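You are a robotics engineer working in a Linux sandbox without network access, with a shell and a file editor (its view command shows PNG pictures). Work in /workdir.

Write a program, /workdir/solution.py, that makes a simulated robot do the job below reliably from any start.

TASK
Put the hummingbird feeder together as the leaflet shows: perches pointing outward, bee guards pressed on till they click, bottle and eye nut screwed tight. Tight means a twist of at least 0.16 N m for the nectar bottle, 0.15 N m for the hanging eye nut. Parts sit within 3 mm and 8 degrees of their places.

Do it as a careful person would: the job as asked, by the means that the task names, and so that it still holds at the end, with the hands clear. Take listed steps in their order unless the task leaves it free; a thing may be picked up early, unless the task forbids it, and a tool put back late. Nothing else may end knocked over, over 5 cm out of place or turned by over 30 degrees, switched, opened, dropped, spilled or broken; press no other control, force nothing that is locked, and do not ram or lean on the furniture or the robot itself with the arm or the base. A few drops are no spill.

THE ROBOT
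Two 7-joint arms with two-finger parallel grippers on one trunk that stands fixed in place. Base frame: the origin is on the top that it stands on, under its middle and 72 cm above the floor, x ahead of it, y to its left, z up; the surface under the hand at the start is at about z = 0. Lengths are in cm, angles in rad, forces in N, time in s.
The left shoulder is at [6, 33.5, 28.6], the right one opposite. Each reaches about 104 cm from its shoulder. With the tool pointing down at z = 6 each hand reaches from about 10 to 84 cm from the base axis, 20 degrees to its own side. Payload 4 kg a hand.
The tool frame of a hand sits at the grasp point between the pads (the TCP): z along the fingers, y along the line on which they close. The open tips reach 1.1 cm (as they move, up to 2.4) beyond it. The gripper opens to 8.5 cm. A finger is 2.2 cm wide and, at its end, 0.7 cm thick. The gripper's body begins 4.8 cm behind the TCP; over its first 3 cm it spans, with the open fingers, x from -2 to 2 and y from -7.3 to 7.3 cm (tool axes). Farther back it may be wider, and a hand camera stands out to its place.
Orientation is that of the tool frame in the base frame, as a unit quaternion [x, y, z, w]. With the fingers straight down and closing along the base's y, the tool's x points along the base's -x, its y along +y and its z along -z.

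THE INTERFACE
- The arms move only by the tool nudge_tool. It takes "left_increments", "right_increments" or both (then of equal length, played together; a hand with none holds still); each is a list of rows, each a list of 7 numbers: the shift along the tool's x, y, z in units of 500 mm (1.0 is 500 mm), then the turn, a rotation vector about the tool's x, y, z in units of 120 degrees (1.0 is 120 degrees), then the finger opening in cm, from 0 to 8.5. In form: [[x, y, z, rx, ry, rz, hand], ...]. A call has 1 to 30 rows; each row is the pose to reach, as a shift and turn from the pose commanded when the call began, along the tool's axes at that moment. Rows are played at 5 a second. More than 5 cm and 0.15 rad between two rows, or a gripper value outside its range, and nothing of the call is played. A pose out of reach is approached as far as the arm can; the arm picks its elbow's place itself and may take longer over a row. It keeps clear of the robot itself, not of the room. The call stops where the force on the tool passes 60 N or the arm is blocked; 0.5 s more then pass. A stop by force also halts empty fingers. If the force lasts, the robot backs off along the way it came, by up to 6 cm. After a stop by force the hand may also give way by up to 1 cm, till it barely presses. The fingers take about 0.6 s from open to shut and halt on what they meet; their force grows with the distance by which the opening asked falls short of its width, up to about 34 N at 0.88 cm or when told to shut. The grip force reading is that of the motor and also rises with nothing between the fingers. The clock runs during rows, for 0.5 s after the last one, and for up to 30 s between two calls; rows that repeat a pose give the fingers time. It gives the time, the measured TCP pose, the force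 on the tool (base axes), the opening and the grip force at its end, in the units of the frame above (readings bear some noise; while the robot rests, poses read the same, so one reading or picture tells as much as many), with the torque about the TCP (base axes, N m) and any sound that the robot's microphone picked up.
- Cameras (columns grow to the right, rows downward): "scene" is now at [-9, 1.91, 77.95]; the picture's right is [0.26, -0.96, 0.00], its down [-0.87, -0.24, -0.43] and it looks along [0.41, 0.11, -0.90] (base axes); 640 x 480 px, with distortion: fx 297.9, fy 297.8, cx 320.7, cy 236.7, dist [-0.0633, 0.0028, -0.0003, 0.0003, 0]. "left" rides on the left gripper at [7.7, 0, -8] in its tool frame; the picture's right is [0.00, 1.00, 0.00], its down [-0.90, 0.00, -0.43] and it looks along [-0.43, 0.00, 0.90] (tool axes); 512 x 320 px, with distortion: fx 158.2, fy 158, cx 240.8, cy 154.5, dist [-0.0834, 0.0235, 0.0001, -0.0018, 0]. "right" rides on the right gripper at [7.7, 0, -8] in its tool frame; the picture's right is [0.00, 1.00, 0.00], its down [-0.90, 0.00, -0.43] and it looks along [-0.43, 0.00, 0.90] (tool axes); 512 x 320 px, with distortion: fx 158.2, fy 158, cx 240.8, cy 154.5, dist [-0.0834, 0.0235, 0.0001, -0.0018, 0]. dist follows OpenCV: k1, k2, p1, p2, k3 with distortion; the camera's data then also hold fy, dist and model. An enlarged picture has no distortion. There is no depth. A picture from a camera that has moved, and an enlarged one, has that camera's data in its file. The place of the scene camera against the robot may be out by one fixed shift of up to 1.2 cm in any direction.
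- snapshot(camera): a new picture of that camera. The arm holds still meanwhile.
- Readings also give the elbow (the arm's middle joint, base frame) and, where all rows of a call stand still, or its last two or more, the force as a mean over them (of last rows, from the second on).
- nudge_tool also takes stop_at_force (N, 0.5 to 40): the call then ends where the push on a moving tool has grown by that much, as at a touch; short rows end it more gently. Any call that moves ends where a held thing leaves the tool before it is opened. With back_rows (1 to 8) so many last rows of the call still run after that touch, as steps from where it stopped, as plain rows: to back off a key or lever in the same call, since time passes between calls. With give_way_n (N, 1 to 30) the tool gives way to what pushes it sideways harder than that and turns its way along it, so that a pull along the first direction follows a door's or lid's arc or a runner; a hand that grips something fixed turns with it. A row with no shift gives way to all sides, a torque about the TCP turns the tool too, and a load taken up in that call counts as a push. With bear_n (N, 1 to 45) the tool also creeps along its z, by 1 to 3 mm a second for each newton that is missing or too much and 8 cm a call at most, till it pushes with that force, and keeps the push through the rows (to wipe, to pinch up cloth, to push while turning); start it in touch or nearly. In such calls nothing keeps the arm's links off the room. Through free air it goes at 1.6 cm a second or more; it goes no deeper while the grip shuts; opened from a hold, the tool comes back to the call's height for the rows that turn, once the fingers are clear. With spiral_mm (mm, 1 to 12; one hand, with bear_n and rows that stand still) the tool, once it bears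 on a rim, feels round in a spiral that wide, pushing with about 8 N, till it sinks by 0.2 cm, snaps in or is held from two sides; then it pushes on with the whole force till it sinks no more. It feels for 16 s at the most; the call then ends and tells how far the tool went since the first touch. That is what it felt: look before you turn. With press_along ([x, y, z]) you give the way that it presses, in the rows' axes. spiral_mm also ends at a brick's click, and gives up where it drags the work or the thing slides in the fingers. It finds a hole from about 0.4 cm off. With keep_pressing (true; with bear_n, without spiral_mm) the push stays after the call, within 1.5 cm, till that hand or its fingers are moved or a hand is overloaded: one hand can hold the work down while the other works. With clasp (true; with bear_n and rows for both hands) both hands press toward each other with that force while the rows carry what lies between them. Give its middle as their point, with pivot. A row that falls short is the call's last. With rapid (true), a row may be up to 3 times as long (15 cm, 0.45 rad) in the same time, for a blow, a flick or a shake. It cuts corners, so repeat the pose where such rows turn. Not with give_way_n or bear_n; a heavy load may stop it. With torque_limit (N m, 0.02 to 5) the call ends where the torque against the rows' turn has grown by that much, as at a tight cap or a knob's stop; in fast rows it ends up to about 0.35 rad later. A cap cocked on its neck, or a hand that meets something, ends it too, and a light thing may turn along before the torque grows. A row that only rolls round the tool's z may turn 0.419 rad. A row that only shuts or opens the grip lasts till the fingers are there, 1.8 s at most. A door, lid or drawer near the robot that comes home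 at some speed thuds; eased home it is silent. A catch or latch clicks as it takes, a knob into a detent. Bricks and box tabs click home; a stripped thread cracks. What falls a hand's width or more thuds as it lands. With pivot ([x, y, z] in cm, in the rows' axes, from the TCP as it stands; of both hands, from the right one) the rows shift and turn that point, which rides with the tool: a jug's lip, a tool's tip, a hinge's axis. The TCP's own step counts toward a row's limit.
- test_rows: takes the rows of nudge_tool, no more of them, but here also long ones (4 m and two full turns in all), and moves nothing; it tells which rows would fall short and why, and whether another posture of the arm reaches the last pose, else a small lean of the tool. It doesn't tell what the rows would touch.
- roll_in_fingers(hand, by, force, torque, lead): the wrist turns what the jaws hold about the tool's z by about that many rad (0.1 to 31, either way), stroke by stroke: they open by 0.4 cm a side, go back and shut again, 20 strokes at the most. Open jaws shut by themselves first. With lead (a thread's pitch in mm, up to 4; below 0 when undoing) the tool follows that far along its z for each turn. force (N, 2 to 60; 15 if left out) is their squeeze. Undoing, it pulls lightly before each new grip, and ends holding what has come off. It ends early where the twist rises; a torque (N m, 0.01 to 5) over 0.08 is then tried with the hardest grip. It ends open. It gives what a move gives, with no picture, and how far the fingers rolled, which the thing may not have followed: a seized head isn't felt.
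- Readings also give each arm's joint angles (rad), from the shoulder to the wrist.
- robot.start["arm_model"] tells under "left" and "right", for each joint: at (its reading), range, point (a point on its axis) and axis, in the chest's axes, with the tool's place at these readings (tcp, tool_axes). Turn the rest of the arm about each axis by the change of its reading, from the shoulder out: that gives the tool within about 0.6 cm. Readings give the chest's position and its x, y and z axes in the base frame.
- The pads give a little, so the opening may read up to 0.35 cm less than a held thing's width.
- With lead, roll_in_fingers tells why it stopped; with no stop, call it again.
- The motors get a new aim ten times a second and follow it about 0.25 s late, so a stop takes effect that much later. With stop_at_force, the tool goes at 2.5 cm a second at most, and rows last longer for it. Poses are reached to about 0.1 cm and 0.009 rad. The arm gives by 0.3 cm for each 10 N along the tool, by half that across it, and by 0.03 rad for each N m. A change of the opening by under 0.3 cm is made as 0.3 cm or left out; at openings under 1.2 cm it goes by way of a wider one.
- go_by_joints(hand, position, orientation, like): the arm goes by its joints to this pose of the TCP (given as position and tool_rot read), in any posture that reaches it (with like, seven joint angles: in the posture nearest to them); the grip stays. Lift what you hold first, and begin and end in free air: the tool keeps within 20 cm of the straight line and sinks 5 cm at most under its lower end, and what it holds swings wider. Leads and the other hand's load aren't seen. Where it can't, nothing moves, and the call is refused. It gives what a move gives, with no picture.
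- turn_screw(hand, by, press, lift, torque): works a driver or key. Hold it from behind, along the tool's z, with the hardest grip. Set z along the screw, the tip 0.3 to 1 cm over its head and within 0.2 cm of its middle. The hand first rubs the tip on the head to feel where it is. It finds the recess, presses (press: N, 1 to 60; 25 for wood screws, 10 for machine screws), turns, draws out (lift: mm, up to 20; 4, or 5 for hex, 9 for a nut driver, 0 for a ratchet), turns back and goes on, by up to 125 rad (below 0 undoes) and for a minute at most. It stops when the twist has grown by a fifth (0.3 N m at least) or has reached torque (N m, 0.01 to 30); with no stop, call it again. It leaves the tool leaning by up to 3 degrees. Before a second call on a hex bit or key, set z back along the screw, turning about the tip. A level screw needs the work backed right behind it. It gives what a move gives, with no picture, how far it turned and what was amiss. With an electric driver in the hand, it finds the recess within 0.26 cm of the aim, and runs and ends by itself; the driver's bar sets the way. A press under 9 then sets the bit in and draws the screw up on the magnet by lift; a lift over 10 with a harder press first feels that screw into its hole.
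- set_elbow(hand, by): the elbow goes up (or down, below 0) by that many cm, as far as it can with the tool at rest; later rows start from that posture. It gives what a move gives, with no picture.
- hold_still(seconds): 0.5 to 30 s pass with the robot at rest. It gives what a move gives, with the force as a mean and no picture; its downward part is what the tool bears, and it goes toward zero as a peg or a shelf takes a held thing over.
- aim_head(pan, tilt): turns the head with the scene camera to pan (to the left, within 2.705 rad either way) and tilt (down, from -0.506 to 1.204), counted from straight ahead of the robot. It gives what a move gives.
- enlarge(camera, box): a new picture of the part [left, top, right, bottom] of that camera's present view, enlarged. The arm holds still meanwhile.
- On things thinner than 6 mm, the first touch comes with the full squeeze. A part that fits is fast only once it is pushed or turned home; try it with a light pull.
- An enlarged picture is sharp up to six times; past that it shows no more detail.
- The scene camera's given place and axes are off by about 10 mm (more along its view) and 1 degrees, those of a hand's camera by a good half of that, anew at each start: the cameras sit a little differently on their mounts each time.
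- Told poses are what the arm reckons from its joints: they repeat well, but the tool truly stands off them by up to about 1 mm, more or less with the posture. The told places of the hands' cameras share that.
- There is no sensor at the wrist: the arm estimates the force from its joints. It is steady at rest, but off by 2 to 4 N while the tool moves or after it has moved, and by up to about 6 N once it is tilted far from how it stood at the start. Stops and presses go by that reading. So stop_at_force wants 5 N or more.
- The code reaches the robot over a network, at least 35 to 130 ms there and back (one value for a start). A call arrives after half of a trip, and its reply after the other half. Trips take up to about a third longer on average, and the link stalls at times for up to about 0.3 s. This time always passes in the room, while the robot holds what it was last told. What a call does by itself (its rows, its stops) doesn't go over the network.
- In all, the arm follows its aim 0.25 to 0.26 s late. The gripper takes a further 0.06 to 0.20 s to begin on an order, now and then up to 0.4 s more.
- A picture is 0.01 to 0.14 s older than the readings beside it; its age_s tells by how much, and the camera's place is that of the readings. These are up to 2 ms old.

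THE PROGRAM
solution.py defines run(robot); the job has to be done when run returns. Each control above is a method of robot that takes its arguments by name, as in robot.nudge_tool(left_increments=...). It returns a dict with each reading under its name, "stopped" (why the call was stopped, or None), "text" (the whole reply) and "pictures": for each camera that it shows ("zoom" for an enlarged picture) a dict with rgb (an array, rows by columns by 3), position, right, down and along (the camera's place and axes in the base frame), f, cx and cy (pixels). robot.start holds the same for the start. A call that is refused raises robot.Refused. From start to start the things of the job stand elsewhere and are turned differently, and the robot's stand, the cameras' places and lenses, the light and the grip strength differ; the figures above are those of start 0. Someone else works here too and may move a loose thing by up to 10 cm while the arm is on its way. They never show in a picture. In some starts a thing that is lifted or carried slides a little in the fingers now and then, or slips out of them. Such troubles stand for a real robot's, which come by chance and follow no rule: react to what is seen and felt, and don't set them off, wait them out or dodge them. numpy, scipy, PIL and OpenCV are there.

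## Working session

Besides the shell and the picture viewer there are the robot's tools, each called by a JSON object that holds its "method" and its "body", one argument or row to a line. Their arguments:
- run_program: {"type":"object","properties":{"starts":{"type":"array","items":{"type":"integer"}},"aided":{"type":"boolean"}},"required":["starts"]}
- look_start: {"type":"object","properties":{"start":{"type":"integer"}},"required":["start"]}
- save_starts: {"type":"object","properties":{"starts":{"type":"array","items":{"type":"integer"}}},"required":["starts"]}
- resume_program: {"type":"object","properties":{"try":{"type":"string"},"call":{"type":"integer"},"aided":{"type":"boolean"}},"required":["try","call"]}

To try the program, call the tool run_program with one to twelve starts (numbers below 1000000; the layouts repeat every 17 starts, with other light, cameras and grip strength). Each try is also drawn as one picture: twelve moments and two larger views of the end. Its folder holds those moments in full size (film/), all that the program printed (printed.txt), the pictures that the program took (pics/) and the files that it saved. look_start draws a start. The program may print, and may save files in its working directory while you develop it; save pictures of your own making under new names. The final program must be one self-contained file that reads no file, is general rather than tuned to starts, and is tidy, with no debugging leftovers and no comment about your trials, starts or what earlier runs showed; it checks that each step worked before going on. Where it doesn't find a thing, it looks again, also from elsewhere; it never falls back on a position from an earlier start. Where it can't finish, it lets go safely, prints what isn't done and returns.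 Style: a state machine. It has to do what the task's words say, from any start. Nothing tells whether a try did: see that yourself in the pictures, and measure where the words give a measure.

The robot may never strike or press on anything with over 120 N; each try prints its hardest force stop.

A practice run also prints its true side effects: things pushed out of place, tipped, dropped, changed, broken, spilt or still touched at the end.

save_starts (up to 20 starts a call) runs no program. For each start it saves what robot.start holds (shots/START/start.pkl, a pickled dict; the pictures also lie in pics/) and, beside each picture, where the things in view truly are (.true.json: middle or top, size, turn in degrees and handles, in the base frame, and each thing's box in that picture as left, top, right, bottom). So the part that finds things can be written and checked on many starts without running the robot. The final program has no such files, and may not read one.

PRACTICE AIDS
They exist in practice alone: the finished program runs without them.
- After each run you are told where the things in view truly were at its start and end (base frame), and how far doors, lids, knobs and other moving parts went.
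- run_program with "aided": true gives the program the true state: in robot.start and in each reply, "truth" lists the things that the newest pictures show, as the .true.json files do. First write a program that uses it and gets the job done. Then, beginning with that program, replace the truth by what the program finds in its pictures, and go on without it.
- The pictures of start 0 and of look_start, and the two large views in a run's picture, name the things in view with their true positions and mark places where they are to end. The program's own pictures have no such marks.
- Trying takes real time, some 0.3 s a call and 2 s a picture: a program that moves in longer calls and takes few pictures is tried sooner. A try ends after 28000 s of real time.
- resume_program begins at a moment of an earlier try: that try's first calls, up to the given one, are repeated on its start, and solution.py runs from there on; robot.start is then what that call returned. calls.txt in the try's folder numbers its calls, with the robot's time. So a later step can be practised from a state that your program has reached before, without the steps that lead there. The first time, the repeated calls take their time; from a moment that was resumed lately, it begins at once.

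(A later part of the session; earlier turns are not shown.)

{"method": "run_program", "body": {
  "starts": [0,2,4,6,9,13]
}}

```text
start 0: the program ran to its end; ended at 5071 s after 1861 calls; force stops 0; side effects: none; picture: runs/012_start0/film.png
truly, at the start (base frame, cm): feeder basin middle [28.5, 16.4, 2.0], turned -90.0 degrees; basin cover middle [40.5, 36.0, 0.7], turned 55.0 degrees; feeder flower middle [22.9, -20.4, 0.5], turned 104.0 degrees; feeder perch middle [27.3, 65.2, 0.7], turned -171.0 degrees; feeder flower middle [28.4, -3.7, 0.5], turned 117.0 degrees; feeder perch middle [25.6, 31.6, 1.2], turned 154.0 degrees; feeder flower middle [27.9, 2.9, 0.5], turned -122.0 degrees; feeder perch middle [40.7, 50.5, 0.7], turned -23.0 degrees; feeder flower middle [18.6, -12.7, 0.5], turned -122.0 degrees; feeder perch middle [31.9, 40.6, 0.7], turned -117.0 degrees; feeder flower middle [48.1, -24.6, 0.5], turned 75.0 degrees; feeder perch middle [14.0, 32.9, 0.7], turned 151.0 degrees; ant moat middle [43.2, 9.5, 1.1], turned 62.0 degrees; bee guard middle [13.0, 20.1, 0.8], turned -147.0 degrees; bee guard middle [7.2, -12.5, 0.8], turned 1.0 degrees; bee guard middle [15.5, 12.9, 0.8], turned 177.0 degrees
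truly, at the end (base frame, cm): feeder basin middle [28.0, 16.5, 2.0], turned -102.0 degrees; basin cover middle [28.1, 17.1, 2.7], turned 42.0 degrees; feeder flower middle [22.9, -20.4, 0.5], turned 104.0 degrees; feeder perch middle [27.3, 65.2, 0.7], turned -171.0 degrees; feeder flower middle [32.0, 14.7, 2.9], turned -158.0 degrees; feeder perch middle [36.6, 12.3, 1.8], turned -30.0 degrees; feeder flower middle [27.9, 2.9, 0.5], turned -122.0 degrees; feeder perch middle [40.7, 50.5, 0.7], turned -23.0 degrees; feeder flower middle [18.6, -12.7, 0.5], turned -122.0 degrees; feeder perch middle [31.9, 40.6, 0.7], turned -117.0 degrees; feeder flower middle [48.1, -24.6, 0.5], turned 75.0 degrees; feeder perch middle [14.0, 32.9, 0.7], turned 151.0 degrees; ant moat middle [50.1, 2.8, 1.1], turned 180.0 degrees; bee guard middle [13.0, 20.1, 0.8], turned -147.0 degrees; bee guard middle [7.2, -12.5, 0.8], turned 1.0 degrees; bee guard middle [32.2, 14.8, 4.2], turned 151.0 degrees
Not done: ant moat, eye nut

start 2: the program ran to its end; ended at 1548 s after 736 calls; force stops 0; side effects: none; picture: runs/012_start2/film.png
truly, at the start (base frame, cm): feeder basin middle [36.6, 19.7, 2.0], turned -82.0 degrees; basin cover middle [36.2, 49.1, 0.7], turned 73.0 degrees; feeder flower middle [16.6, 25.8, 0.5], turned -23.0 degrees; feeder perch middle [39.9, 54.1, 0.8], turned -142.0 degrees; feeder flower middle [42.7, -10.3, 0.5], turned 84.0 degrees; feeder perch middle [13.1, 17.6, 0.7], turned -169.0 degrees; feeder flower middle [18.1, 0.4, 0.5], turned 148.0 degrees; feeder perch middle [32.1, 44.0, 1.1], turned -46.0 degrees; feeder flower middle [48.4, -16.8, 0.5], turned 31.0 degrees; feeder perch middle [30.5, 37.2, 0.7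], turned 79.0 degrees; feeder flower middle [24.2, -22.9, 0.5], turned 149.0 degrees; ant moat middle [16.2, -20.1, 1.1], turned 7.0 degrees; bee guard middle [12.9, 4.8, 0.8], turned 82.0 degrees; bee guard middle [24.2, 0.4, 0.8], turned 9.0 degrees; bee guard middle [38.8, 7.7, 0.8], turned 37.0 degrees; bee guard middle [21.7, 14.7, 0.8], turned -57.0 degrees
truly, at the end (base frame, cm): feeder basin middle [1.0, -17.0, 2.0], turned -65.0 degrees; basin cover middle [0.8, -16.5, 2.7], turned 79.0 degrees; feeder flower middle [16.6, 25.8, 0.5], turned -23.0 degrees; feeder perch middle [35.3, 58.3, 1.1], turned -46.0 degrees; feeder flower middle [42.7, -10.3, 0.5], turned 84.0 degrees; feeder perch middle [13.1, 17.6, 0.7], turned -169.0 degrees; feeder flower middle [5.4, -15.6, 2.9], turned 97.0 degrees; feeder perch middle [52.9, 0.0, 0.7], turned -44.0 degrees; feeder flower middle [48.4, -16.8, 0.5], turned 31.0 degrees; feeder perch middle [10.4, -15.1, 1.8], turned 7.0 degrees; feeder flower middle [24.2, -22.9, 0.5], turned 149.0 degrees; ant moat middle [16.5, -22.4, 1.1], turned -6.0 degrees; bee guard middle [7.1, 8.5, 0.8], turned 148.0 degrees; bee guard middle [12.9, -20.1, 0.8], turned -3.0 degrees; bee guard middle [26.9, -9.3, 0.8], turned 51.0 degrees; bee guard middle [5.4, -15.8, 4.2], turned -38.0 degrees
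Not done: bottle, ant moat, eye nut

start 4: the program ran to its end; ended at 1502 s after 766 calls; force stops 0; side effects: none; picture: runs/012_start4/film.png
truly, at the start (base frame, cm): feeder basin middle [53.3, -5.6, 2.0], turned 11.0 degrees; basin cover middle [85.9, -6.9, 0.7], turned 85.0 degrees; feeder flower middle [40.8, 17.4, 0.5], turned 4.0 degrees; feeder perch middle [80.9, 16.8, 1.1], turned 15.0 degrees; feeder flower middle [46.8, 10.5, 0.5], turned -44.0 degrees; feeder perch middle [83.7, -1.0, 0.8], turned -112.0 degrees; feeder flower middle [24.7, 29.6, 0.5], turned 171.0 degrees; feeder perch middle [48.9, 21.0, 0.7], turned 65.0 degrees; feeder flower middle [33.9, 6.7, 0.5], turned 3.0 degrees; feeder perch middle [83.3, 20.9, 0.7], turned -19.0 degrees; feeder flower middle [17.0, 22.5, 0.5], turned -117.0 degrees; feeder perch middle [99.2, 7.5, 0.7], turned 11.0 degrees; ant moat middle [26.0, 19.5, 1.1], turned 17.0 degrees; bee guard middle [16.5, -9.0, 0.8], turned -145.0 degrees; bee guard middle [3.7, 13.6, 0.8], turned -48.0 degrees; bee guard middle [54.1, 11.8, 0.8], turned 98.0 degrees
truly, at the end (base frame, cm): feeder basin middle [54.5, -5.5, 2.0], turned 17.0 degrees; basin cover middle [53.8, -5.8, 2.7], turned 89.0 degrees; feeder flower middle [40.8, 17.4, 0.5], turned 4.0 degrees; feeder perch middle [80.9, 16.8, 1.1], turned 15.0 degrees; feeder flower middle [46.8, 10.5, 0.5], turned -44.0 degrees; feeder perch middle [35.0, 15.0, 0.7], turned -179.0 degrees; feeder flower middle [24.7, 29.6, 0.5], turned 171.0 degrees; feeder perch middle [63.2, -2.8, 1.8], turned 17.0 degrees; feeder flower middle [58.3, -4.2, 2.9], turned 105.0 degrees; feeder perch middle [83.3, 20.9, 0.7], turned -19.0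 degrees; feeder flower middle [17.0, 22.5, 0.5], turned -117.0 degrees; feeder perch middle [99.2, 7.5, 0.7], turned 11.0 degrees; ant moat middle [53.9, -5.6, 17.1], turned 3.0 degrees; bee guard middle [16.5, -9.0, 0.8], turned -145.0 degrees; bee guard middle [3.7, 13.6, 0.8], turned -48.0 degrees; bee guard middle [58.4, -4.3, 4.2], turned 107.0 degrees
Trouble: no camera gets a view of [53. -6.  2.]
Trouble: no camera gets a view of [54. -4.  2.]
Trouble: no camera gets a view of [54. -4.  2.]
Trouble: no camera gets a view of [54. -4.  2.]
Not done: ant moat, eye nut

start 6: the program ran to its end; ended at 1412 s after 630 calls; force stops 0; side effects: none; picture: runs/012_start6/film.png
truly, at the start (base frame, cm): feeder basin middle [28.4, 18.5, 2.0], turned -91.0 degrees; basin cover middle [37.7, 55.6, 0.7], turned 90.0 degrees; feeder flower middle [23.2, -24.0, 0.5], turned -67.0 degrees; feeder perch middle [29.3, 37.4, 1.1], turned 71.0 degrees; feeder flower middle [14.5, 26.5, 0.5], turned -160.0 degrees; feeder perch middle [17.3, 14.9, 0.7], turned -23.0 degrees; feeder flower middle [36.3, 1.7, 0.5], turned -164.0 degrees; feeder flower middle [28.4, -34.0, 0.5], turned 162.0 degrees; feeder perch middle [36.9, 40.0, 0.7], turned 123.0 degrees; feeder flower middle [48.8, -14.2, 0.5], turned -73.0 degrees; feeder perch middle [21.2, 51.0, 1.6], turned -40.0 degrees; ant moat middle [42.4, 18.4, 1.1], turned -145.0 degrees; bee guard middle [30.9, 29.5, 0.8], turned 167.0 degrees; bee guard middle [31.8, 6.7, 0.8], turned 170.0 degrees; bee guard middle [16.6, -19.7, 0.8], turned -48.0 degrees; bee guard middle [21.8, -3.9, 0.8], turned -163.0 degrees
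truly, at the end (base frame, cm): feeder basin middle [17.7, 7.9, 2.0], turned -96.0 degrees; basin cover middle [17.8, 8.5, 2.7], turned 48.0 degrees; feeder flower middle [23.2, -24.0, 0.5], turned -67.0 degrees; feeder perch middle [26.7, 4.6, 1.8], turned -24.0 degrees; feeder flower middle [14.4, 26.4, 0.5], turned -168.0 degrees; feeder perch middle [11.0, 3.1, 0.7], turned -75.0 degrees; feeder flower middle [22.1, 6.4, 2.9], turned -80.0 degrees; feeder perch middle [13.4, 62.7, 0.7], turned 129.0 degrees; feeder flower middle [28.4, -34.0, 0.5], turned 162.0 degrees; feeder perch middle [36.9, 40.0, 0.7], turned 123.0 degrees; feeder flower middle [48.8, -14.2, 0.5], turned -73.0 degrees; feeder perch middle [21.2, 51.0, 1.6], turned -40.0 degrees; ant moat middle [32.7, 15.1, 1.1], turned 41.0 degrees; bee guard middle [30.9, 29.5, 0.8], turned 167.0 degrees; bee guard middle [22.1, 6.7, 4.2], turned 154.0 degrees; bee guard middle [16.6, -19.7, 0.8], turned -48.0 degrees
Trouble: the ant moat does not go onto its seat
Trouble: the feeder is not to be found
Trouble: the feeder is not to be found
Trouble: the feeder is not to be found
Trouble: the feeder is not to be found
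Trouble: the feeder is not to be found
Trouble: the feeder is not to be found
Trouble: the feeder is not to be found
Not done: ant moat, eye nut

start 9: the program ran to its end; ended at 5456 s after 2034 calls; force stops 0; side effects: none; picture: runs/012_start9/film.png
truly, at the start (base frame, cm): feeder basin middle [51.6, 4.7, 2.0], turned -10.0 degrees; basin cover middle [71.6, -3.1, 0.7], turned 101.0 degrees; feeder flower middle [15.5, 11.9, 0.5], turned -56.0 degrees; feeder perch middle [77.0, 16.4, 0.7], turned -153.0 degrees; feeder flower middle [5.6, 18.1, 0.5], turned 106.0 degrees; feeder perch middle [44.7, 23.9, 0.7], turned 149.0 degrees; feeder flower middle [20.7, -18.6, 0.5], turned -47.0 degrees; feeder perch middle [86.9, 1.4, 0.7], turned 126.0 degrees; feeder flower middle [32.7, 4.0, 0.5], turned -83.0 degrees; feeder perch middle [87.9, 23.5, 1.9], turned -168.0 degrees; feeder flower middle [37.3, 12.2, 0.5], turned 73.0 degrees; feeder perch middle [103.8, 14.8, 0.7], turned 50.0 degrees; ant moat middle [38.4, 23.8, 1.1], turned -109.0 degrees; bee guard middle [28.1, -1.9, 0.8], turned -95.0 degrees; bee guard middle [49.1, -11.4, 0.8], turned -99.0 degrees; bee guard middle [28.0, 12.3, 0.8], turned 74.0 degrees
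truly, at the end (base frame, cm): feeder basin middle [50.6, 4.9, 2.0], turned 12.0 degrees; basin cover middle [50.1, 4.7, 2.7], turned 156.0 degrees; feeder flower middle [15.5, 11.9, 0.5], turned -56.0 degrees; feeder perch middle [77.0, 16.4, 0.7], turned -153.0 degrees; feeder flower middle [5.6, 18.1, 0.5], turned 106.0 degrees; feeder perch middle [59.5, 6.8, 1.8], turned 12.0 degrees; feeder flower middle [20.7, -18.6, 0.5], turned -47.0 degrees; feeder perch middle [86.9, 1.4, 0.7], turned 126.0 degrees; feeder flower middle [32.7, 4.0, 0.5], turned -83.0 degrees; feeder perch middle [87.9, 23.5, 1.9], turned -168.0 degrees; feeder flower middle [54.4, 5.7, 2.9], turned 176.0 degrees; feeder perch middle [103.8, 14.8, 0.7], turned 50.0 degrees; ant moat middle [38.2, 21.0, 1.1], turned 175.0 degrees; bee guard middle [28.1, -1.9, 0.8], turned -95.0 degrees; bee guard middle [54.6, 5.8, 4.2], turned -79.0 degrees; bee guard middle [28.0, 12.3, 0.8], turned 74.0 degrees
Trouble: the ant moat does not go onto its seat
Trouble: the ant moat does not go onto its seat
Trouble: the ant moat does not go onto its seat
Trouble: the feeder is not to be found
Trouble: the feeder is not to be found
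Not done: ant moat, eye nut

start 13: the program ran to its end; ended at 1798 s after 922 calls; force stops 0; side effects: none; picture: runs/012_start13/film.png
truly, at the start (base frame, cm): feeder basin middle [49.3, -6.4, 2.0], turned -1.0 degrees; basin cover middle [28.8, 3.9, 0.7], turned 28.0 degrees; feeder flower middle [75.7, -29.2, 0.5], turned -23.0 degrees; feeder perch middle [40.3, -22.9, 0.7], turned -130.0 degrees; feeder flower middle [62.2, -30.8, 0.5], turned 3.0 degrees; feeder perch middle [5.5, -20.6, 0.7], turned -9.0 degrees; feeder flower middle [77.2, -14.9, 0.5], turned 89.0 degrees; feeder perch middle [30.5, -4.5, 0.8], turned 178.0 degrees; feeder flower middle [91.2, -23.7, 0.5], turned -153.0 degrees; feeder perch middle [28.6, -19.0, 0.7], turned 146.0 degrees; feeder flower middle [61.2, -21.3, 0.5], turned -176.0 degrees; feeder perch middle [21.3, 9.6, 0.7], turned 166.0 degrees; ant moat middle [67.8, 1.0, 1.1], turned 61.0 degrees; bee guard middle [42.0, 14.9, 0.8], turned 170.0 degrees; bee guard middle [38.2, -12.1, 0.8], turned -159.0 degrees; bee guard middle [48.2, 6.9, 0.8], turned 147.0 degrees
truly, at the end (base frame, cm): feeder basin middle [47.8, -6.4, 2.0], turned 3.0 degrees; basin cover middle [47.2, -6.3, 2.7], turned 4.0 degrees; feeder flower middle [52.0, -6.0, 2.9], turned 22.0 degrees; feeder perch middle [40.3, -22.7, 0.7], turned -129.0 degrees; feeder flower middle [62.2, -30.8, 0.5], turned 3.0 degrees; feeder perch middle [5.5, -20.6, 0.7], turned -9.0 degrees; feeder flower middle [77.2, -14.9, 0.5], turned 89.0 degrees; feeder perch middle [61.9, 12.1, 0.7], turned -180.0 degrees; feeder flower middle [91.2, -23.7, 0.5], turned -153.0 degrees; feeder perch middle [56.9, -5.8, 1.8], turned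 3.0 degrees; feeder flower middle [60.9, -22.3, 0.5], turned -171.0 degrees; feeder perch middle [21.3, 9.6, 0.7], turned 166.0 degrees; ant moat middle [47.2, -6.5, 17.2], turned 66.0 degrees; bee guard middle [42.0, 14.9, 0.8], turned 170.0 degrees; bee guard middle [51.9, -6.1, 4.2], turned -132.0 degrees; bee guard middle [48.2, 6.9, 0.8], turned 147.0 degrees
Trouble: no camera gets a view of [49. -6.  2.]
Trouble: no camera gets a view of [49. -6.  2.]
Trouble: the cover slipped out of the fingers
Trouble: the grip on the flower is not as planned
Trouble: the grip on the perch is not as planned
Trouble: the right arm was stopped on its way: stopped (right hand): the held thing left the tool; the commanded pose is now the measured one
Trouble: the grip on the eye nut is not as planned
Trouble: the eye nut does not go onto its seat
Not done: eye nut
```

```bash
cd /workdir && cat src/g_robot.py src/h_world.py
```

```text
# ---------------------------------------------------------------- the robot

BACK = 5.0
PARK = np.array([0.0, -0.1, 0.0, 1.0, 0.0, 1.5, 0.0])


class Arm:
    """One arm, its camera and what it holds."""

    def __init__(self, name, body, start):
        self.name, self.body, self.eye = name, body, Eye()
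        self.chain = Chain(start["arm_model"][name], frame(np.transpose(start["chest axes"]), start["chest position"]))
        self.column = column_balls(self.chain)
        picture = start["pictures"][name]
        self.lens = np.array([[picture["f"], 0, picture["cx"]], [0, picture["fy"], picture["cy"]], [0, 0, 1]])
        self.distortion, self.size = np.array(picture["dist"], float), np.array(picture["rgb"].shape[1::-1])
        self.mount = inverse(self.pose) @ told_pose(picture)
        self.opening, self.load, self.hold, self.held_width = OPEN, None, None, 0.0

    def read(self, key):
        return np.array(self.body.reading[f"{self.name}_{key}"], float)

    @property
    def q(self):
        return self.read("joint angles")

    @property
    def pose(self):
        return frame(Rotation.from_quat(self.read("tool_rot")).as_matrix(), self.read("position"))

    @property
    def width(self):
        return round(float(np.clip(self.read("grip_width"), 0, OPEN)), 1)

    @property
    def other(self):
        return self.body.arms[1 - self.body.arms.index(self)]

    @property
    def parked(self):
        return np.abs(self.q - PARK)[:6].max() < 0.05

    def balls(self, q):
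        tool, points, _ = self.chain.forward(q)
        return np.vstack([link_balls(points), moved_balls(tool, hand_balls(self.width))])

    def glide(self, poses, **options):
        """Moves the tool through poses; returns the last reply, which tells if it was stopped."""
        for first in range(0, len(poses), 30):
            local = inverse(self.pose) @ np.array(poses[first:first + 30])
            rows = np.column_stack([local[:, :3, 3] / 50, rotvec(local[:, :3, :3]) / (2 * PI / 3),
                                    np.full(len(local), self.opening)])
            reply = self.body.call("nudge_tool", **{self.name + "_increments": rows.tolist()}, **options)
            if reply["stopped"]:
                break
        return reply

    def line(self, target, step=1.5, **options):
        return self.glide(between(self.pose, target, step), **options)

    def grip(self, opening):
        self.opening = float(np.clip(opening, 0, OPEN))
        self.glide([self.pose])

    def take(self, part, hold):
        """Notes a part as held, at a pose in the tool frame."""
        self.load, self.hold, self.held_width = part, hold, self.width

    @property
    def cargo(self):
        """The balls that stand for the load in the tool frame, in a list that is empty without a load."""
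        return [moved_balls(self.hold, self.load.kind.balls)] if self.load else []

    @property
    def lost_load(self):
        return bool(self.load) and self.width < max(self.held_width - 0.35, 0.15)

    def check_load(self):
        if self.lost_load:
            raise Trouble(f"the {self.load.kind.name} slipped out of the fingers")

    def measure_load(self, view, others, swivels=(0, 0.3, -0.3, 0.6, -0.6)):
        """Finds out from a view how the load sits in the fingers; tells whether it was seen."""
        load = self.load
        tool, tried = load.pose @ inverse(self.hold), []
        view = view.around(load.middle, load.solid.radius + 1.5, 60 / load.solid.radius + 20)
        for swivel in swivels:
            trial = Thing(load.kind, tool @ turn_about(Y * swivel, Z * (tip_reach(self.width) - 0.4)) @ self.hold)
            trial.expect(HELD, tool[:3, :3])
            slide(view, trial, 0.8, others, level=False)
            if swivel or norm(trial.pose[:3, 3] - load.pose[:3, 3]) > 0.25:
                trial.expect(LOOSE, tool[:3, :3])
            fit([trial], [view], reaches_for(view, trial, 0.15), others)
            tried.append(trial)
            if trial.score > 0.62:
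                break
        best = max(tried, key=lambda trial: trial.score)
        if best.score > 0.38:
            load.pose, load.score, self.hold = best.pose, best.score, inverse(tool) @ best.pose
        return best.score > 0.38

    def bear(self, force, poses=(), **options):
        """Pushes straight down with a force, standing still or moving through poses."""
        return self.glide(poses or [self.pose] * 5, bear_n=force, press_along=(-self.pose[2, :3]).tolist(), **options)

    def orbit(self, axis, by, step=0.14):
        """Poses that turn the tool clockwise, seen from above, about an upright axis."""
        return [turn_about(-Z * part, axis) @ self.pose for part in np.linspace(0, by, int(abs(by) / step) + 2)[1:]]

    def release(self, opening):
        """Lets go of the load and backs off."""
        self.load.pose = self.pose @ self.hold
        self.load = None
        self.grip(opening)
        self.line(self.pose @ shift(0, 0, -BACK), 1.0)

    def swing_to(self, q):
        """Goes to a posture by the joints or, if the robot will not do that, along the same way with the tool."""
        tool = self.chain.forward(q)[0]
        try:
            return self.body.call("go_by_joints", hand=self.name, position=tool[:3, 3].tolist(),
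                                  orientation=Rotation.from_matrix(tool[:3, :3]).as_quat().tolist(), like=q.tolist())
        except Trouble:
            return self.glide(self.chain.forward(np.linspace(self.q, q, int(np.abs(q - self.q).max() / 0.03) + 2))[0][1:])

    def photograph(self, point, radius):
        """An enlarged view of the things within a radius of a point."""
        local = carry(inverse(self.pose @ self.mount @ self.eye.fix), point)
        pixel = cv2.projectPoints(local[None], np.zeros(3), np.zeros(3), self.lens, self.distortion)[0].ravel()
        half = np.clip(self.lens[0, 0] * radius / max(local[2], 1) / self.size[1], 1 / 12, 0.5) * self.size
        corner = np.clip(pixel - half, 0, self.size - 2 * half)
        picture = self.body.enlarge(self.name, np.r_[corner, corner + 2 * half])
        tool = told_pose(picture) @ inverse(self.mount)
        if self.load:
            self.load.pose = tool @ self.hold
        return View(picture, self.eye, [(solid, tool) for solid in hand_screens(self.width)],
                    np.vstack([self.body.trunk, self.other.balls(self.other.q)]))


class Body:
    """The link to the robot, with its latest readings."""

    def __init__(self, robot):
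        self.robot, self.reading, self.eye = robot, dict(robot.start), Eye(1.3, 0.017)
        self.pan, self.clicks = robot.start["head pan, tilt"][0], 0
        self.arms = [Arm(name, self, robot.start) for name in HANDS]
        self.trunk = np.vstack([MAST, *(arm.column for arm in self.arms)])

    def call(self, control, **arguments):
        try:
            reply = getattr(self.robot, control)(**arguments)
        except self.robot.Refused as refusal:
            raise Trouble(f"{control} was refused: {refusal}") from None
        self.reading.update(reply)
        self.clicks += any(sound in str(reply.get("heard")) for sound in ("snap", "click"))
        return reply

    def rest(self):
        self.call("hold_still", seconds=0.5)

    def enlarge(self, camera, box):
        return self.call("enlarge", camera=camera, box=[int(round(edge)) for edge in box])["pictures"]["zoom"]

    def overview(self, aside=0.0):
        """The scene camera's whole view, put together from enlarged parts."""
        self.call("aim_head", pan=float(self.pan + aside), tilt=1.15)
        tiles = [self.enlarge("scene", (left, top, left + 224, top + 168)) for top in (0, 156, 312) for left in (0, 208, 416)]
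        return View(stitch(tiles), self.eye, balls=np.vstack([self.trunk, *(arm.balls(arm.q) for arm in self.arms)]))


# ---------------------------------------------------------------- what is known about the table

CEILING = 105.0
FURNITURE = (LEAFLET, RACK, STAND)


def ball_room(balls, obstacles, limit):
    """For each ball its clearance from a set of balls, up to a limit."""
    centres, radii = balls[:, :3], balls[:, 3]
    outside = norm(np.clip(obstacles[:, :3], centres.min(axis=0), centres.max(axis=0)) - obstacles[:, :3])
    near = obstacles[outside < obstacles[:, 3] + radii.max() + limit]
    return (cdist(centres, near[:, :3]) - near[:, 3]).min(axis=1, initial=np.inf) - radii


def lies_over(upper, lower):
    """How many points of one thing lie straight above points of another."""
    above, below = upper.cloud, lower.cloud
    distance, nearest = cKDTree(below[:, :2]).query(above[:, :2], distance_upper_bound=0.6 * lower.kind.spacing)
    hit = np.isfinite(distance)
    return np.sum(above[hit, 2] > below[nearest[hit], 2] + 0.1) * upper.kind.spacing ** 2


class World:
    """The table, the feeder as far as it is built, and the other things."""

    def __init__(self):
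        self.table, self.wall, self.feeder, self.things = None, np.inf, [], []
        self.hints, self.cells, self.visits = [], np.zeros((0, 3)), np.zeros(0)

    @property
    def basin(self):
        return self.feeder[0]

    @property
    def loose(self):
        return [thing for thing in self.things if thing.kind in PARTS]

    def all_but(self, *things):
        return [thing for thing in (*self.feeder, *self.things) if thing not in things]

    def of(self, kind):
        return [thing for thing in self.things if thing.kind is kind]

    def set_table(self, table, leaflet, shoulders):
        """Takes the table with its y axis toward the wall, which is behind the leaflet."""
        if table.pose[:3, 1] @ leaflet.pose[:3, 0] < 0:
            table.pose = table.pose @ turn(Z * PI)
        self.table = table
        self.wall = max(TABLE_SIZE[1] / 2 - 1.5, carry(inverse(table.pose), shoulders)[:, 1].max() + 8.5)
        self.things = [leaflet] + [thing for thing in self.things if thing.kind is not LEAFLET]

    def clearance(self, balls, obstacles, skip=(), limit=0.5, floor=1.0):
        """The least clearance of each set of balls from the room, the things and some other balls.

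        Height above the table counts with the weight `floor`.
        """
        flat = balls.reshape(-1, 4)
        centres, radii = flat[:, :3], flat[:, 3]
        room = np.minimum(floor * (centres[:, 2] - radii - 0.1) + radii, CEILING - centres[:, 2])
        if self.table:
            local = carry(inverse(self.table.pose), centres)
            beyond = (np.abs(local[:, :2]) - TABLE_SIZE / 2).max(axis=1)
            room = np.minimum(room, np.maximum(20 - beyond, centres[:, 2] - 33))
            room = np.minimum(room, self.wall - local[:, 1])
        room = np.minimum(room - radii, ball_room(flat, obstacles, limit))
        low, high = centres.min(axis=0), centres.max(axis=0)
        for thing in self.all_but(*skip):
            reach = radii + thing.doubt + limit
            if norm(np.clip(thing.middle, low, high) - thing.middle) < thing.solid.radius + reach.max():
                room = np.minimum(room, thing.distance(centres, reach) - radii - thing.doubt)
        return np.minimum(room.reshape(balls.shape[:-1]).min(axis=-1), limit)

    def riders(self, part):
        """The loose things that would be lifted with a part."""
        return [thing for thing in neighbours(self.loose, part.middle, part.solid.radius)
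                if thing is not part and lies_over(thing, part) > max(0.4, lies_over(part, thing))]

    def in_sight(self, view, points, besides=None):
        """Which points a view shows."""
        points = np.atleast_2d(points)
        solids = [*shapes(self.all_but(besides)), *view.screens]
        return view.open_to(points) & ~hidden(view, view.local(points), solids)

    def track(self, view, thing, reach=0.5):
        """Refits a thing close to its known pose; tells whether it is still there."""
        others = neighbours(self.all_but(thing), thing.middle, thing.solid.radius + 8)
        near = view.around(thing.middle, thing.solid.radius + reach + 1, 60 / thing.solid.radius + 10)
        trial = Thing(thing.kind, thing.pose)
        slide(near, trial, reach, others)
        fit([trial.expect(SNUG)], [near], reaches_for(near, trial, 0.12), others)
        trial.score = rate(near, trial, others)
        if trial.score > 0.8 * GOOD:
            thing.pose, thing.score, thing.doubt = trial.pose, trial.score, doubt_in(view, thing)
        return trial.score > 0.8 * GOOD

    def observe(self, view, kinds=BY_SIZE):
        """Brings what is known about the things up to date with a view."""
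        if len(self.cells) and view.screens:
            self.visits += 0.5 * self.in_sight(view, self.cells) * (norm(self.cells - view.pose[:3, 3]) < 45)
        stale = []
        for thing in list(self.things):
            if thing.kind in kinds and self.in_sight(view, thing.cloud[::len(thing.solid.cloud) // 30], thing).mean() > 0.6:
                if thing.doubt > 0.3 or filled(view, thing, self.all_but(thing)) < 0.5:
                    stale.append(thing)
        self.things = [thing for thing in self.things if thing not in stale]
        self.hints = [(kind, spot) for kind, spot in self.hints if kind not in kinds or not self.in_sight(view, spot)[0]]
        for kind in kinds:
            for old in [thing for thing in stale if thing.kind is kind]:
                new = recognise(view, kind, old.middle, old.doubt + 0.4, self.all_but(), [old.pose] if kind in FURNITURE else [], 3)
                if new and new.score > GOOD and not clashes(new, self.all_but()):
                    old.pose, old.score, old.doubt = new.pose, new.score, doubt_in(view, new)
                    self.things.append(old)
                elif kind in FURNITURE:
                    self.things.append(old)
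            if sum(thing.kind is kind for thing in self.feeder) < kind.count:
                found, odd = discover(view, kind, self.all_but(), self.table)
                self.hints += [(kind, spot) for spot in odd]
                self.admit(view, kind, found)

    def admit(self, view, kind, found):
        """Adds new things of a kind, and forgets the least certain ones if there are too many."""
        for thing in found:
            thing.doubt = doubt_in(view, thing)
        known = sorted(found + self.of(kind), key=lambda thing: (thing.doubt, -thing.score))
        room = kind.count - sum(thing.kind is kind for thing in self.feeder)
        self.things = [thing for thing in self.things if thing.kind is not kind] + known[:room]
        self.hints += [(kind, thing.middle) for thing in known[room:]]

    def refit_feeder(self, view, others, reach, spread):
        """The motion that takes the feeder to where a view shows it, and how well it fits there."""
        others = [*neighbours(self.things, self.basin.middle, 20), *others]
        trial = [Thing(thing.kind, thing.pose) for thing in self.feeder]
        outlines = [Outline(view, thing, [other for other in (*others, *trial) if other is not thing]) for thing in trial]
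        guide = max(outlines, key=lambda outline: outline.weight.sum() * outline.thing.solid.radius ** 0.5)
        middle = carry(guide.thing.pose, guide.points).mean(axis=0) if len(guide.points) else guide.thing.middle
        moved = view.on_level(view.project(middle) + guide.best_shift(reach * view.scale(middle))[1], middle[2])
        displace(trial, shift(moved - middle))
        trial[0].expect(spread).belief = shift(*trial[0].pose[:2, 3], 0) @ turn(Z * heading(trial[0].pose))
        fit(trial[:1], [view], reaches_for(view, guide.thing, 0.15), others, riders=trial[1:])
        return trial[0].pose @ inverse(self.basin.pose), guide.thing.score, trial[0].score

    def track_feeder(self, view, others=()):
        """Refits the feeder as a whole, close to its known pose; tells whether it is still there."""
        motion, score, basin_score = self.refit_feeder(view, others, 0.6, FLAT)
        found = score > 0.4 and basin_score > 0.36
        if found:
            displace(self.feeder, motion)
        return found

    def find_feeder(self, view, others=()):
        """Looks for the feeder farther afield, should it have been moved; tells whether it is found."""
        if self.track_feeder(view, others):
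            return True
        before, spots = self.basin.pose, grid(self.basin.middle, 14, 0.5)
        riders = [(thing.kind, (inverse(before) @ thing.pose).round(6)) for thing in self.feeder[1:]]
        basin = find_basin(view, spots[on_table(self.table, spots, 5)], [*self.things, *others], riders)
        if not basin or basin.score < 0.33:
            return False

        def merit(pose):
            tops = [Thing(kind, pose @ seat) for kind, seat in riders if seat[:2, 3].any()]
            return sum(filled(view, top, self.things) for top in tops) - 0.1 * gap(pose, before)[1]

        motion = max((basin.pose @ twin for twin in BASIN.twins), key=merit) @ inverse(before)
        displace(self.feeder, motion)
        if self.track_feeder(view, others) or not view.screens:
            return True
        displace(self.feeder, inverse(motion))
        return False


def doubt_in(view, thing):
    """How far off a pose may be that was found in a view."""
    return 0.9 if not view.screens else 0.5 if view.scale(thing.middle) < 14 else 0.15
```

```bash
cd /workdir && cat src/i_plan.py
```

```text
# ---------------------------------------------------------------- planning

LIFT, MARGIN = 6.0, 2.0
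GAPS = (0.3, 0.55, 0.9)


class Grasps:
    """All the ways to hold a part of some kind, as tool poses in the part's frame."""

    def __init__(self, kind):
        sides, depths = (values.ravel() for values in np.meshgrid(
            np.arange(-0.9, 1.0, 0.3), (-0.1, 0.15, 0.3, 0.45, 0.6, 0.8, 1.1, 1.5, 2.0)))
        part, records = Thing(kind, np.eye(4)), []
        for grip, roll in itertools.product(kind.grips, np.arange(36) * 10 * DEG):
            across = unit(cross(grip.axis, Z if abs(grip.axis[2]) < 0.99 else X))
            centre = frame(np.column_stack([across, grip.axis, cross(across, grip.axis)]), grip.places.mean(axis=0))
            centre, tip = centre @ turn(Y * roll), tip_reach(grip.width)
            tools = centre @ np.array([shift(side, 0, depth - tip) for side, depth in zip(sides, depths)])
            places = carry(inverse(centre), grip.places)
            inside = np.minimum(1.1 - np.abs(places[:, 0] - sides[:, None]), depths[:, None] - places[:, 2])
            quality = (0.8 * ramp(inside, -0.1, 0.25) + 0.2 * ramp(inside, 0.25, 0.9)).mean(axis=1)
            balls = moved_balls(tools, hand_balls(round(grip.width + 2 * GAPS[0], 1))).reshape(-1, 4)
            room = (part.distance(balls[:, :3], balls[:, 3] + 0.2) - balls[:, 3]).reshape(len(tools), -1).min(axis=1)
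            wider = carry(inverse(centre), kind.solid.cloud)
            wider = wider[np.abs(wider[:, 1]) > grip.width / 2 + 0.12]
            room[((np.abs(wider[:, 0] - sides[:, None]) < 1.2) & (np.abs(wider[:, 2] - depths[:, None] + 1.9) < 2)).any(axis=1)] = 0
            family = len(records)
            records += [(tools[k], quality[k], grip.width, grip.exact, family)
                        for k in np.flatnonzero((room > 0.1) & (quality > 0.3))]
        self.tools, self.quality, self.widths, self.exact, self.families = map(np.array, zip(*records))
        slant = angle(carry(self.tools, [(7.7, 0, -8)])[:, 0], Z)
        self.blindness = np.maximum(np.abs(slant - 32 * DEG) - 15 * DEG, 0)
        marks = np.array([[(x, y * (width / 2 + 1.05), tip_reach(width)) for x in (-1.1, 1.1) for y in (-1, 1)]
                          + [(0, 0, -11.6), (-4, 0, -10.8), (8.4, 0, -9.6)] for width in self.widths])
        self.marks = np.float32(marks @ np.swapaxes(self.tools[:, :3, :3], 1, 2) + self.tools[:, None, :3, 3])

    def screen(self, chain, poses, floor, index):
        """For part poses and grasps: whether the arm may reach with the hand above a floor, and the tool's lean."""
        tools = self.tools[index]
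        heights = np.float32(poses[:, 2, :3]) @ self.marks[index].reshape(-1, 3).T
        heights = (heights.reshape(len(poses), len(index), 7) - np.float32([0, 0, 0, 0, 4.6, 2.2, 2.5])).min(axis=2)
        reached = chain.within_reach(carry(poses, tools[:, :3, 3] - chain.hand * tools[:, :3, 2]))
        lean = np.arccos(np.clip(-poses[:, 2, :3] @ tools[:, :3, 2].T, -1, 1))
        return reached & (heights + poses[:, 2, 3:] > floor + 0.16), lean


grasps_of = functools.lru_cache(None)(Grasps)


class Goal:
    """Poses, any of which would do for a part; with `step`, they are seats on the feeder."""

    def __init__(self, poses, step=None, costs=0.0):
        self.poses, self.step, self.costs = np.array(poses), step, costs + np.zeros(len(poses))
        self.floor = self.poses[0, 2, 3] if step else 0.0
        self.lean = step.lean if step else PI / 2

    def way_up(self, tool, kind):
        """The corners of the way from the tool's pose at the goal to where it hovers before."""
        if not self.step:
            return [shift(Z * LIFT) @ tool]
        above = shift(Z * (self.step.entry + 3)) @ tool
        return [above, shift(-unit(tool[:3, 0] * (1, 1, 0)) * min(kind.girth + 1, 8)) @ above]


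class Visit:
    """A call of the hand at a tool pose, with its postures backed off empty and raised with the part."""

    def __init__(self, tool, opening, backed, raised):
        self.tool, self.opening, self.backed, self.raised = tool, opening, backed, raised


class Plan:
    """How an arm takes a part to a goal. The part is expected to turn by `twist` as the fingers shut."""

    def __init__(self, arm, grasp, width, twist, goal, pick, place):
        self.arm, self.grasp, self.width, self.twist = arm, grasp, width, twist
        self.goal, self.pick, self.place = goal, pick, place
        self.end = place.tool @ inverse(grasp)


def twisted(part, twist):
    return turn_about(Z * twist, part.middle) @ part.pose


def effort(chain, q, reference):
    """The cost of postures: the way there, and how awkward they are."""
    way = np.abs(q - reference)
    return (way.max(axis=-1) + way.mean(axis=-1) + np.abs(q[..., 2]) + 0.3 * np.abs(q[..., 4])
            + 0.8 * (q[..., 5] * reference[5] < 0) + 2 * np.maximum(0.3 - np.abs(q[..., 5]), 0)
            + 4 * np.maximum(0.3 - chain.slack(q), 0))


class Pilot:
    """Plans the arms' motions among the things, and moves them through free air."""

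    def __init__(self, body, world):
        self.body, self.world, self.random = body, world, np.random.default_rng(0)

    def room(self, arm, q, opening, load=(), skip=(), limit=0.5, other=PARK, floor=1.0):
        """The clearance of an arm's postures; `load` holds balls in the tool frame."""
        tools, points, _ = arm.chain.forward(q)
        hand = moved_balls(tools, np.vstack([hand_balls(round(opening, 1)), *load]))
        links, mate = link_balls(points), arm.other.balls(other)
        upper = links[:, :6]
        folded = norm(hand[:, :, None, :3] - upper[:, None, :, :3]) - hand[:, :, None, 3] - upper[:, None, :, 3]
        lower = np.hstack([hand, links[:, 6:]])
        return np.min([self.world.clearance(lower, np.vstack([self.body.trunk, mate]), skip, limit, floor),
                       self.world.clearance(upper, np.vstack([MAST, arm.other.column, mate]), skip, limit),
                       folded.min(axis=(1, 2))], axis=0)

    def escapes(self, arm, q):
        """A posture, and some others above and behind it."""
        tool, result = arm.chain.forward(q)[0], [q]
        for height, back in ((7, 0), (0, 12), (14, 5), (30, 0)):
            path, able = arm.chain.follow(q, between(tool, shift(Z * height) @ tool @ shift(0, 0, -back), 3.5))
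            result.append(path[-1] if able else q - np.eye(7)[1] * (height + back / 3) / 70)
        return result

    def routes(self, arm, goal):
        """Lists of postures that lead to a goal by straight and free joint moves, the shortest first."""
        ends = np.array([arm.q, goal])

        def room(q):
            return self.room(arm, q, arm.width, arm.cargo, limit=MARGIN + 0.1, other=arm.other.q, floor=0.28)

        tight, tips = room(ends), arm.chain.forward(ends)[0][:, :3, 3]
        nodes = [*self.escapes(arm, ends[0]), *self.escapes(arm, ends[1])]
        middle = (nodes[4] + nodes[9]) / 2
        detours = [np.r_[middle[0], PARK[1:6], middle[6]], *(middle + self.random.normal(0, 0.35, (14, 7)))]
        nodes += [q for q in detours if arm.chain.slack(q) > 0.1]

        @functools.lru_cache(None)
        def free(a, b):
            q = np.linspace(nodes[a], nodes[b], int(np.abs(nodes[b] - nodes[a]).max() / 0.025) + 2)
            away = cdist(arm.chain.forward(q)[0][:, :3, 3], tips)
            need = np.minimum((tight - 0.25 + 0.13 * np.maximum(away - 4, 0)).min(axis=1), MARGIN)
            return all((room(q[part]) >= need[part]).all() for part in (np.s_[::6], np.s_[:]))

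        chains = [list(dict.fromkeys([0, a, *via, b, 5])) for a in range(5) for b in range(5, 10)
                  for via in [[], *([k] for k in range(10, len(nodes)))]]
        heights = arm.chain.forward(nodes)[0][:, 2, 3] * bool(arm.load)
        chains.sort(key=lambda chain: heights[chain].max() / 25
                    + sum(0.3 + np.abs(nodes[b] - nodes[a]).max() for a, b in zip(chain, chain[1:])))
        return ([nodes[k] for k in chain] for chain in chains
                if free(chain[-2], 5) and all(map(free, chain, chain[1:])))

    def pieces(self, arm, a, b):
        """Splits a joint move until the tool keeps near the straight line of each piece."""
        tips = arm.chain.forward(np.linspace(a, b, 9))[0][:, :3, 3]
        if norm(tips - np.linspace(tips[0], tips[-1], 9)).max() < 13 and tips[:, 2].min() > tips[[0, -1], 2].min() - 3:
            return [b]
        return self.pieces(arm, a, (a + b) / 2) + self.pieces(arm, (a + b) / 2, b)

    def travel(self, arm, goal):
        """Takes an arm to a posture; tells whether there was a way."""
        for _ in range(3):
            route = next(self.routes(arm, goal), None)
            if route is None:
                return False
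            for q in [q for a, b in zip(route, route[1:]) for q in self.pieces(arm, a, b)]:
                stopped = np.abs(arm.q - q).max() > 0.005 and arm.swing_to(q)["stopped"]
                if stopped or arm.lost_load:
                    raise Trouble(f"the {arm.name} arm was stopped on its way: {stopped}")
                if np.abs(arm.q - q).max() > 0.15:
                    break
            else:
                return True
        return False

    def park(self, arm):
        if not arm.parked and not self.travel(arm, np.r_[PARK[:6], arm.q[6]]):
            raise Trouble(f"the {arm.name} arm finds no way back")

    def go(self, arm, goal):
        self.park(arm.other)
        if not self.travel(arm, goal):
            raise Trouble(f"the {arm.name} arm finds no way to its goal")

    def face(self, arm, point, earlier=(), besides=()):
        """Takes a hand's camera to a good view of a point, unlike the earlier camera poses; tells if it did."""
        self.park(arm.other)
        sight = np.array([-np.sin(12 * DEG), 0, np.cos(12 * DEG)])
        choices = list(itertools.product((24, 31, 40, 52), np.arange(12) * PI / 6, np.array([-62, -48, -35, -12, 10, 30]) * DEG))
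        tools = np.array([shift(point) @ pointing(azimuth, lean) @ shift(-distance * sight - arm.mount[:3, 3])
                          for distance, azimuth, lean in choices])
        distance, _, lean = np.transpose(choices)
        cameras = tools @ arm.mount
        cost = (distance - 24) / 8 + np.abs(np.abs(lean + 12 * DEG) - 23 * DEG) * 2
        for camera in earlier:
            cost += 2 * np.exp(-(angle(cameras[:, :3, 0], camera[:3, 0]) / 1.2) ** 2)
            cost += 2 * np.exp(-(angle(cameras[:, :3, 3] - point, camera[:3, 3] - point) / 0.4) ** 2)
        line = point + unit(cameras[:, None, :3, 3] - point) * np.r_[2.5:10:1.0, 10:24:2.0][:, None]
        blocked = self.world.clearance(np.pad(line, ((0, 0), (0, 0), (0, 1)), constant_values=0.5), self.body.trunk, besides) < 0
        index, q = arm.chain.postures(tools, (0.0, 0.6, -0.6))
        order = np.argsort((cost + 5 * blocked)[index] + 0.6 * effort(arm.chain, q, arm.q))
        free = (k for batch in np.array_split(order, len(order) // 20 + 1) if len(batch)
                for k in batch[self.room(arm, q[batch], arm.width, arm.cargo, limit=3) > 2.5])
        return any(self.travel(arm, q[k]) for k in itertools.islice(free, 6))

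    def leeway(self, arm, q, axis, opening, skip):
        """How far the tool can turn from a posture about an upright axis: counter-clockwise and clockwise."""
        tool, spans = arm.chain.forward(q)[0], []
        for way in (Z, -Z):
            path = arm.chain.follow(q, [turn_about(way * a, axis) @ tool for a in np.arange(1, 36) * 0.15])[0]
            free = (self.room(arm, path, opening, skip=skip) > -0.05) & (arm.chain.slack(path) > 0.03) & (np.abs(path[:, 6]) < 2.75)
            spans.append(0.15 * np.cumprod(free).sum())
        return spans

    def stand_over(self, arms, tools, opening, skip, rise, turning=0.0):
        """Takes a hand to a height over one of the tool poses, with room for turning; returns the arm and that pose."""
        for arm in arms:
            index, q = arm.chain.postures(tools, (0.0, 0.45, -0.45))
            raised, able = arm.chain.follow(q, [shift(Z * rise * share) @ np.array(tools)[index] for share in (0.3, 0.6, 1)])
            for k in np.argsort(effort(arm.chain, q, arm.q) + 0.5 * bool(turning) * q[:, 6])[:12]:
                if (able[k] and self.room(arm, np.vstack([q[k], raised[:, k]]), opening, skip=skip).min() > -0.05
                        and (not turning or sum(self.leeway(arm, q[k], tools[0][:3, 3], opening, skip)) > turning)):
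                    arm.grip(opening)
                    self.go(arm, raised[-1, k])
                    return arm, tools[index[k]]
        raise Trouble("no hand can stand over the feeder")

    def widest_gaps(self, tools, widths, skip):
        """For each tool pose the widest free gap between pad and part, or 0 if there is none."""
        gaps, index = np.zeros(len(tools)), np.arange(len(tools))
        for gap in GAPS:
            if len(index):
                balls = np.array([moved_balls(tools[k], hand_balls(round(widths[k] + 2 * gap, 1))) for k in index])
                index = index[self.world.clearance(balls, self.body.trunk, skip, 0.1) > 0]
                gaps[index] = gap
        return gaps

    def visit(self, arm, tool, width, gap, load, way_up, skip, reference):
        """The best visit to a tool pose, if there is any."""
        chain, opening = arm.chain, max(width + 2 * gap, 1.3)
        q = chain.postures([tool])[1]
        if not len(q):
            return None
        backed, able = chain.follow(q, between(tool, tool @ shift(0, 0, -BACK), 1.25))
        raised, fit_to = chain.follow(q, [pose for a, b in zip([tool, *way_up], way_up) for pose in between(a, b, 1.25)])
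        for k in np.argsort(effort(chain, q, reference)):
            if (able[k] and fit_to[k] and self.room(arm, np.vstack([q[k], backed[:, k]]), opening, skip=skip).min() > -0.05
                    and self.room(arm, raised[:, k], width, skip=skip).min() > -0.05
                    and self.room(arm, raised[-3:, k], width, [load], skip).min() > 0):
                return Visit(tool, opening, backed[-1, k], raised[-1, k])
        return None

    def placing(self, arm, kind, grasp, width, goal, skip, reference):
        """The best visit that takes a part in a given grasp to a goal, if there is any."""
        tools = goal.poses @ grasp
        lean = angle(tools[:, :3, 2], -Z)
        able = (lean < goal.lean) & arm.chain.within_reach(tools[:, :3, 3] - arm.chain.hand * tools[:, :3, 2])
        able &= moved_balls(tools, finger_balls(width))[..., 2].min(axis=1) > goal.floor + 0.45
        cost = 0.6 * lean ** 3 + goal.costs + 0.03 * angle(tools[:, :3, 0], arm.chain.forward(reference)[0][:3, 0])
        tools = tools[able][np.argsort(cost[able])[:32]]
        gaps, load = self.widest_gaps(tools, np.full(len(tools), width), skip), moved_balls(inverse(grasp), kind.balls)
        visits = (self.visit(arm, tools[k], width, gaps[k], load, goal.way_up(tools[k], kind), skip, reference)
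                  for k in np.flatnonzero(gaps)[:5])
        return next(filter(None, visits), None)

    def transfer(self, arm, part, goal, skip=(), twist=0.0):
        """A plan for an arm to take a part to a goal with one grasp, if there is any."""
        kind, start, skip = part.kind, twisted(part, twist), (part, *skip)
        spin = turn(Z * np.arctan2(start[2, 1], start[2, 0]) * (kind.period < FIFTH and abs(start[2, 2]) < 0.95))
        grasps = grasps_of(kind)
        index = np.flatnonzero(grasps.exact | (goal.step is None))
        able, lean = grasps.screen(arm.chain, (start @ spin)[None], max(part.cloud[:, 2].min(), -0.05), index)
        index = index[able[0]]
        score = grasps.quality[index] + 0.1 * grasps.exact[index] - 0.1 * lean[able] - 0.4 * lean[able] ** 3
        score -= grasps.blindness[index] * bool(goal.step)
        able, lean = grasps.screen(arm.chain, goal.poses @ spin, goal.floor, index)
        picks = start @ spin @ grasps.tools[index]
        score += np.where(able & (lean < goal.lean), -0.1 * lean - 0.6 * lean ** 3 - goal.costs[:, None], -np.inf).max(axis=0)
        score += self.random.uniform(0, 0.02, len(index)) - 0.02 * angle(picks[:, :3, 0], arm.pose[:3, 0])
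        order = np.argsort(-score)[:min(np.isfinite(score).sum(), 3000)]
        widths, families, failures = grasps.widths[index], grasps.families[index], collections.Counter()
        for batch in np.array_split(order, len(order) // 150 + 1):
            gaps = self.widest_gaps(picks[batch], widths[batch], skip)
            for k, gap in sorted(zip(batch, gaps), key=lambda pair: -score[pair[0]] - 0.3 * pair[1]):
                if gap < GAPS[-1 if twist else 0] or failures[families[k]] >= 10 or len(failures) > 40:
                    continue
                grasp = spin @ grasps.tools[index[k]]
                load = moved_balls(inverse(grasp), kind.balls)
                pick = self.visit(arm, picks[k], widths[k], gap, load, [shift(Z * LIFT) @ picks[k]], skip, arm.q)
                place = pick and self.placing(arm, kind, grasp, widths[k], goal, skip, pick.raised)
                if place:
                    return Plan(arm, grasp, widths[k], twist, goal, pick, place)
                failures[families[k]] += 2 if pick else 5
        return None

    def in_the_way(self, plan, part):
        """The loose things that a plan would touch."""
        balls = np.vstack([moved_balls(visit.tool @ shift(0, 0, -back), hand_balls(round(visit.opening, 1)))
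                           for visit in (plan.pick, plan.place) for back in (0, BACK)]
                          + [moved_balls(plan.end, part.kind.balls)])
        return [thing for thing in self.world.loose if thing is not part
                and (thing.distance(balls[:, :3], balls[:, 3] + 1) - balls[:, 3]).min() < thing.doubt]

    def clear_spots(self, arm, part, count=2):
        """Places on the table with room all round, where this arm and, if possible, the other one can work."""
        spots = grid((35, 0), 66, 3)
        spots = spots[on_table(self.world.table, spots, 10) & (norm(spots - self.world.basin.middle) > 19 + part.solid.radius)]
        balls = np.column_stack([spots[:, :2], np.full(len(spots), 13.0), np.zeros(len(spots))])
        room = np.min([ball_room(balls, self.body.trunk, 20) - 5]
                      + [thing.distance(spots, 20.0) - 6 * (thing.kind is LEAFLET) for thing in self.world.all_but(part)]
                      + [norm(spots - spot) + 1 for _, spot in self.world.hints], axis=0) - part.solid.radius
        strain = [np.maximum(np.abs(norm(spots[:, :2] - one.chain.shoulder[:2]) - 50) - 10, 0) for one in (arm, arm.other)]
        cost = (0.3 * strain[0] + 0.1 * strain[1] + 0.03 * norm(spots - self.world.basin.middle)
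                + 0.5 * np.maximum(10 - room, 0) + 50 * (room < 2.5) + self.random.uniform(0, 0.5, len(spots)))
        chosen = []
        for _ in range(count):
            chosen.append(spots[cost.argmin()])
            cost[norm(spots - chosen[-1]) < 9] = np.inf
        return chosen

    def resting_places(self, arm, part):
        """Goals that lay a part in a clear spot: in its handiest rest, tipped from that more and more, or as it is."""
        kind, spots = part.kind, self.clear_spots(arm, part)
        for lies in (*kind.drops, [kind.at_rest(part.pose)[0]]):
            lies = [kind.lowered(shift(-carry(lie, kind.solid.middle)) @ lie) for lie in lies]
            poses = np.array([shift(spot) @ turn(Z * yaw) @ lie for spot in spots for yaw in np.arange(8) * PI / 4 for lie in lies])
            yield Goal([*poses, *shift(Z * 0.7) @ poses], costs=np.repeat([0, 0.35], len(poses)))

    def set_aside(self, arms, part, skip=()):
        """A plan that lays a part in a clear spot, the handiest way up that can be had."""
        goals = [list(self.resting_places(arm, part)) for arm in arms]
        tries = [(arm, goal, 0) for rank in zip(*goals) for arm, goal in zip(arms, rank)]
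        tries += [(arm, own[-1], twist) for twist in (0.25, -0.25, 0.5, -0.5) for arm, own in zip(arms, goals) if part.kind is PERCH]
        return next(filter(None, (self.transfer(arm, part, goal, skip, twist) for arm, goal, twist in tries)), None)
```

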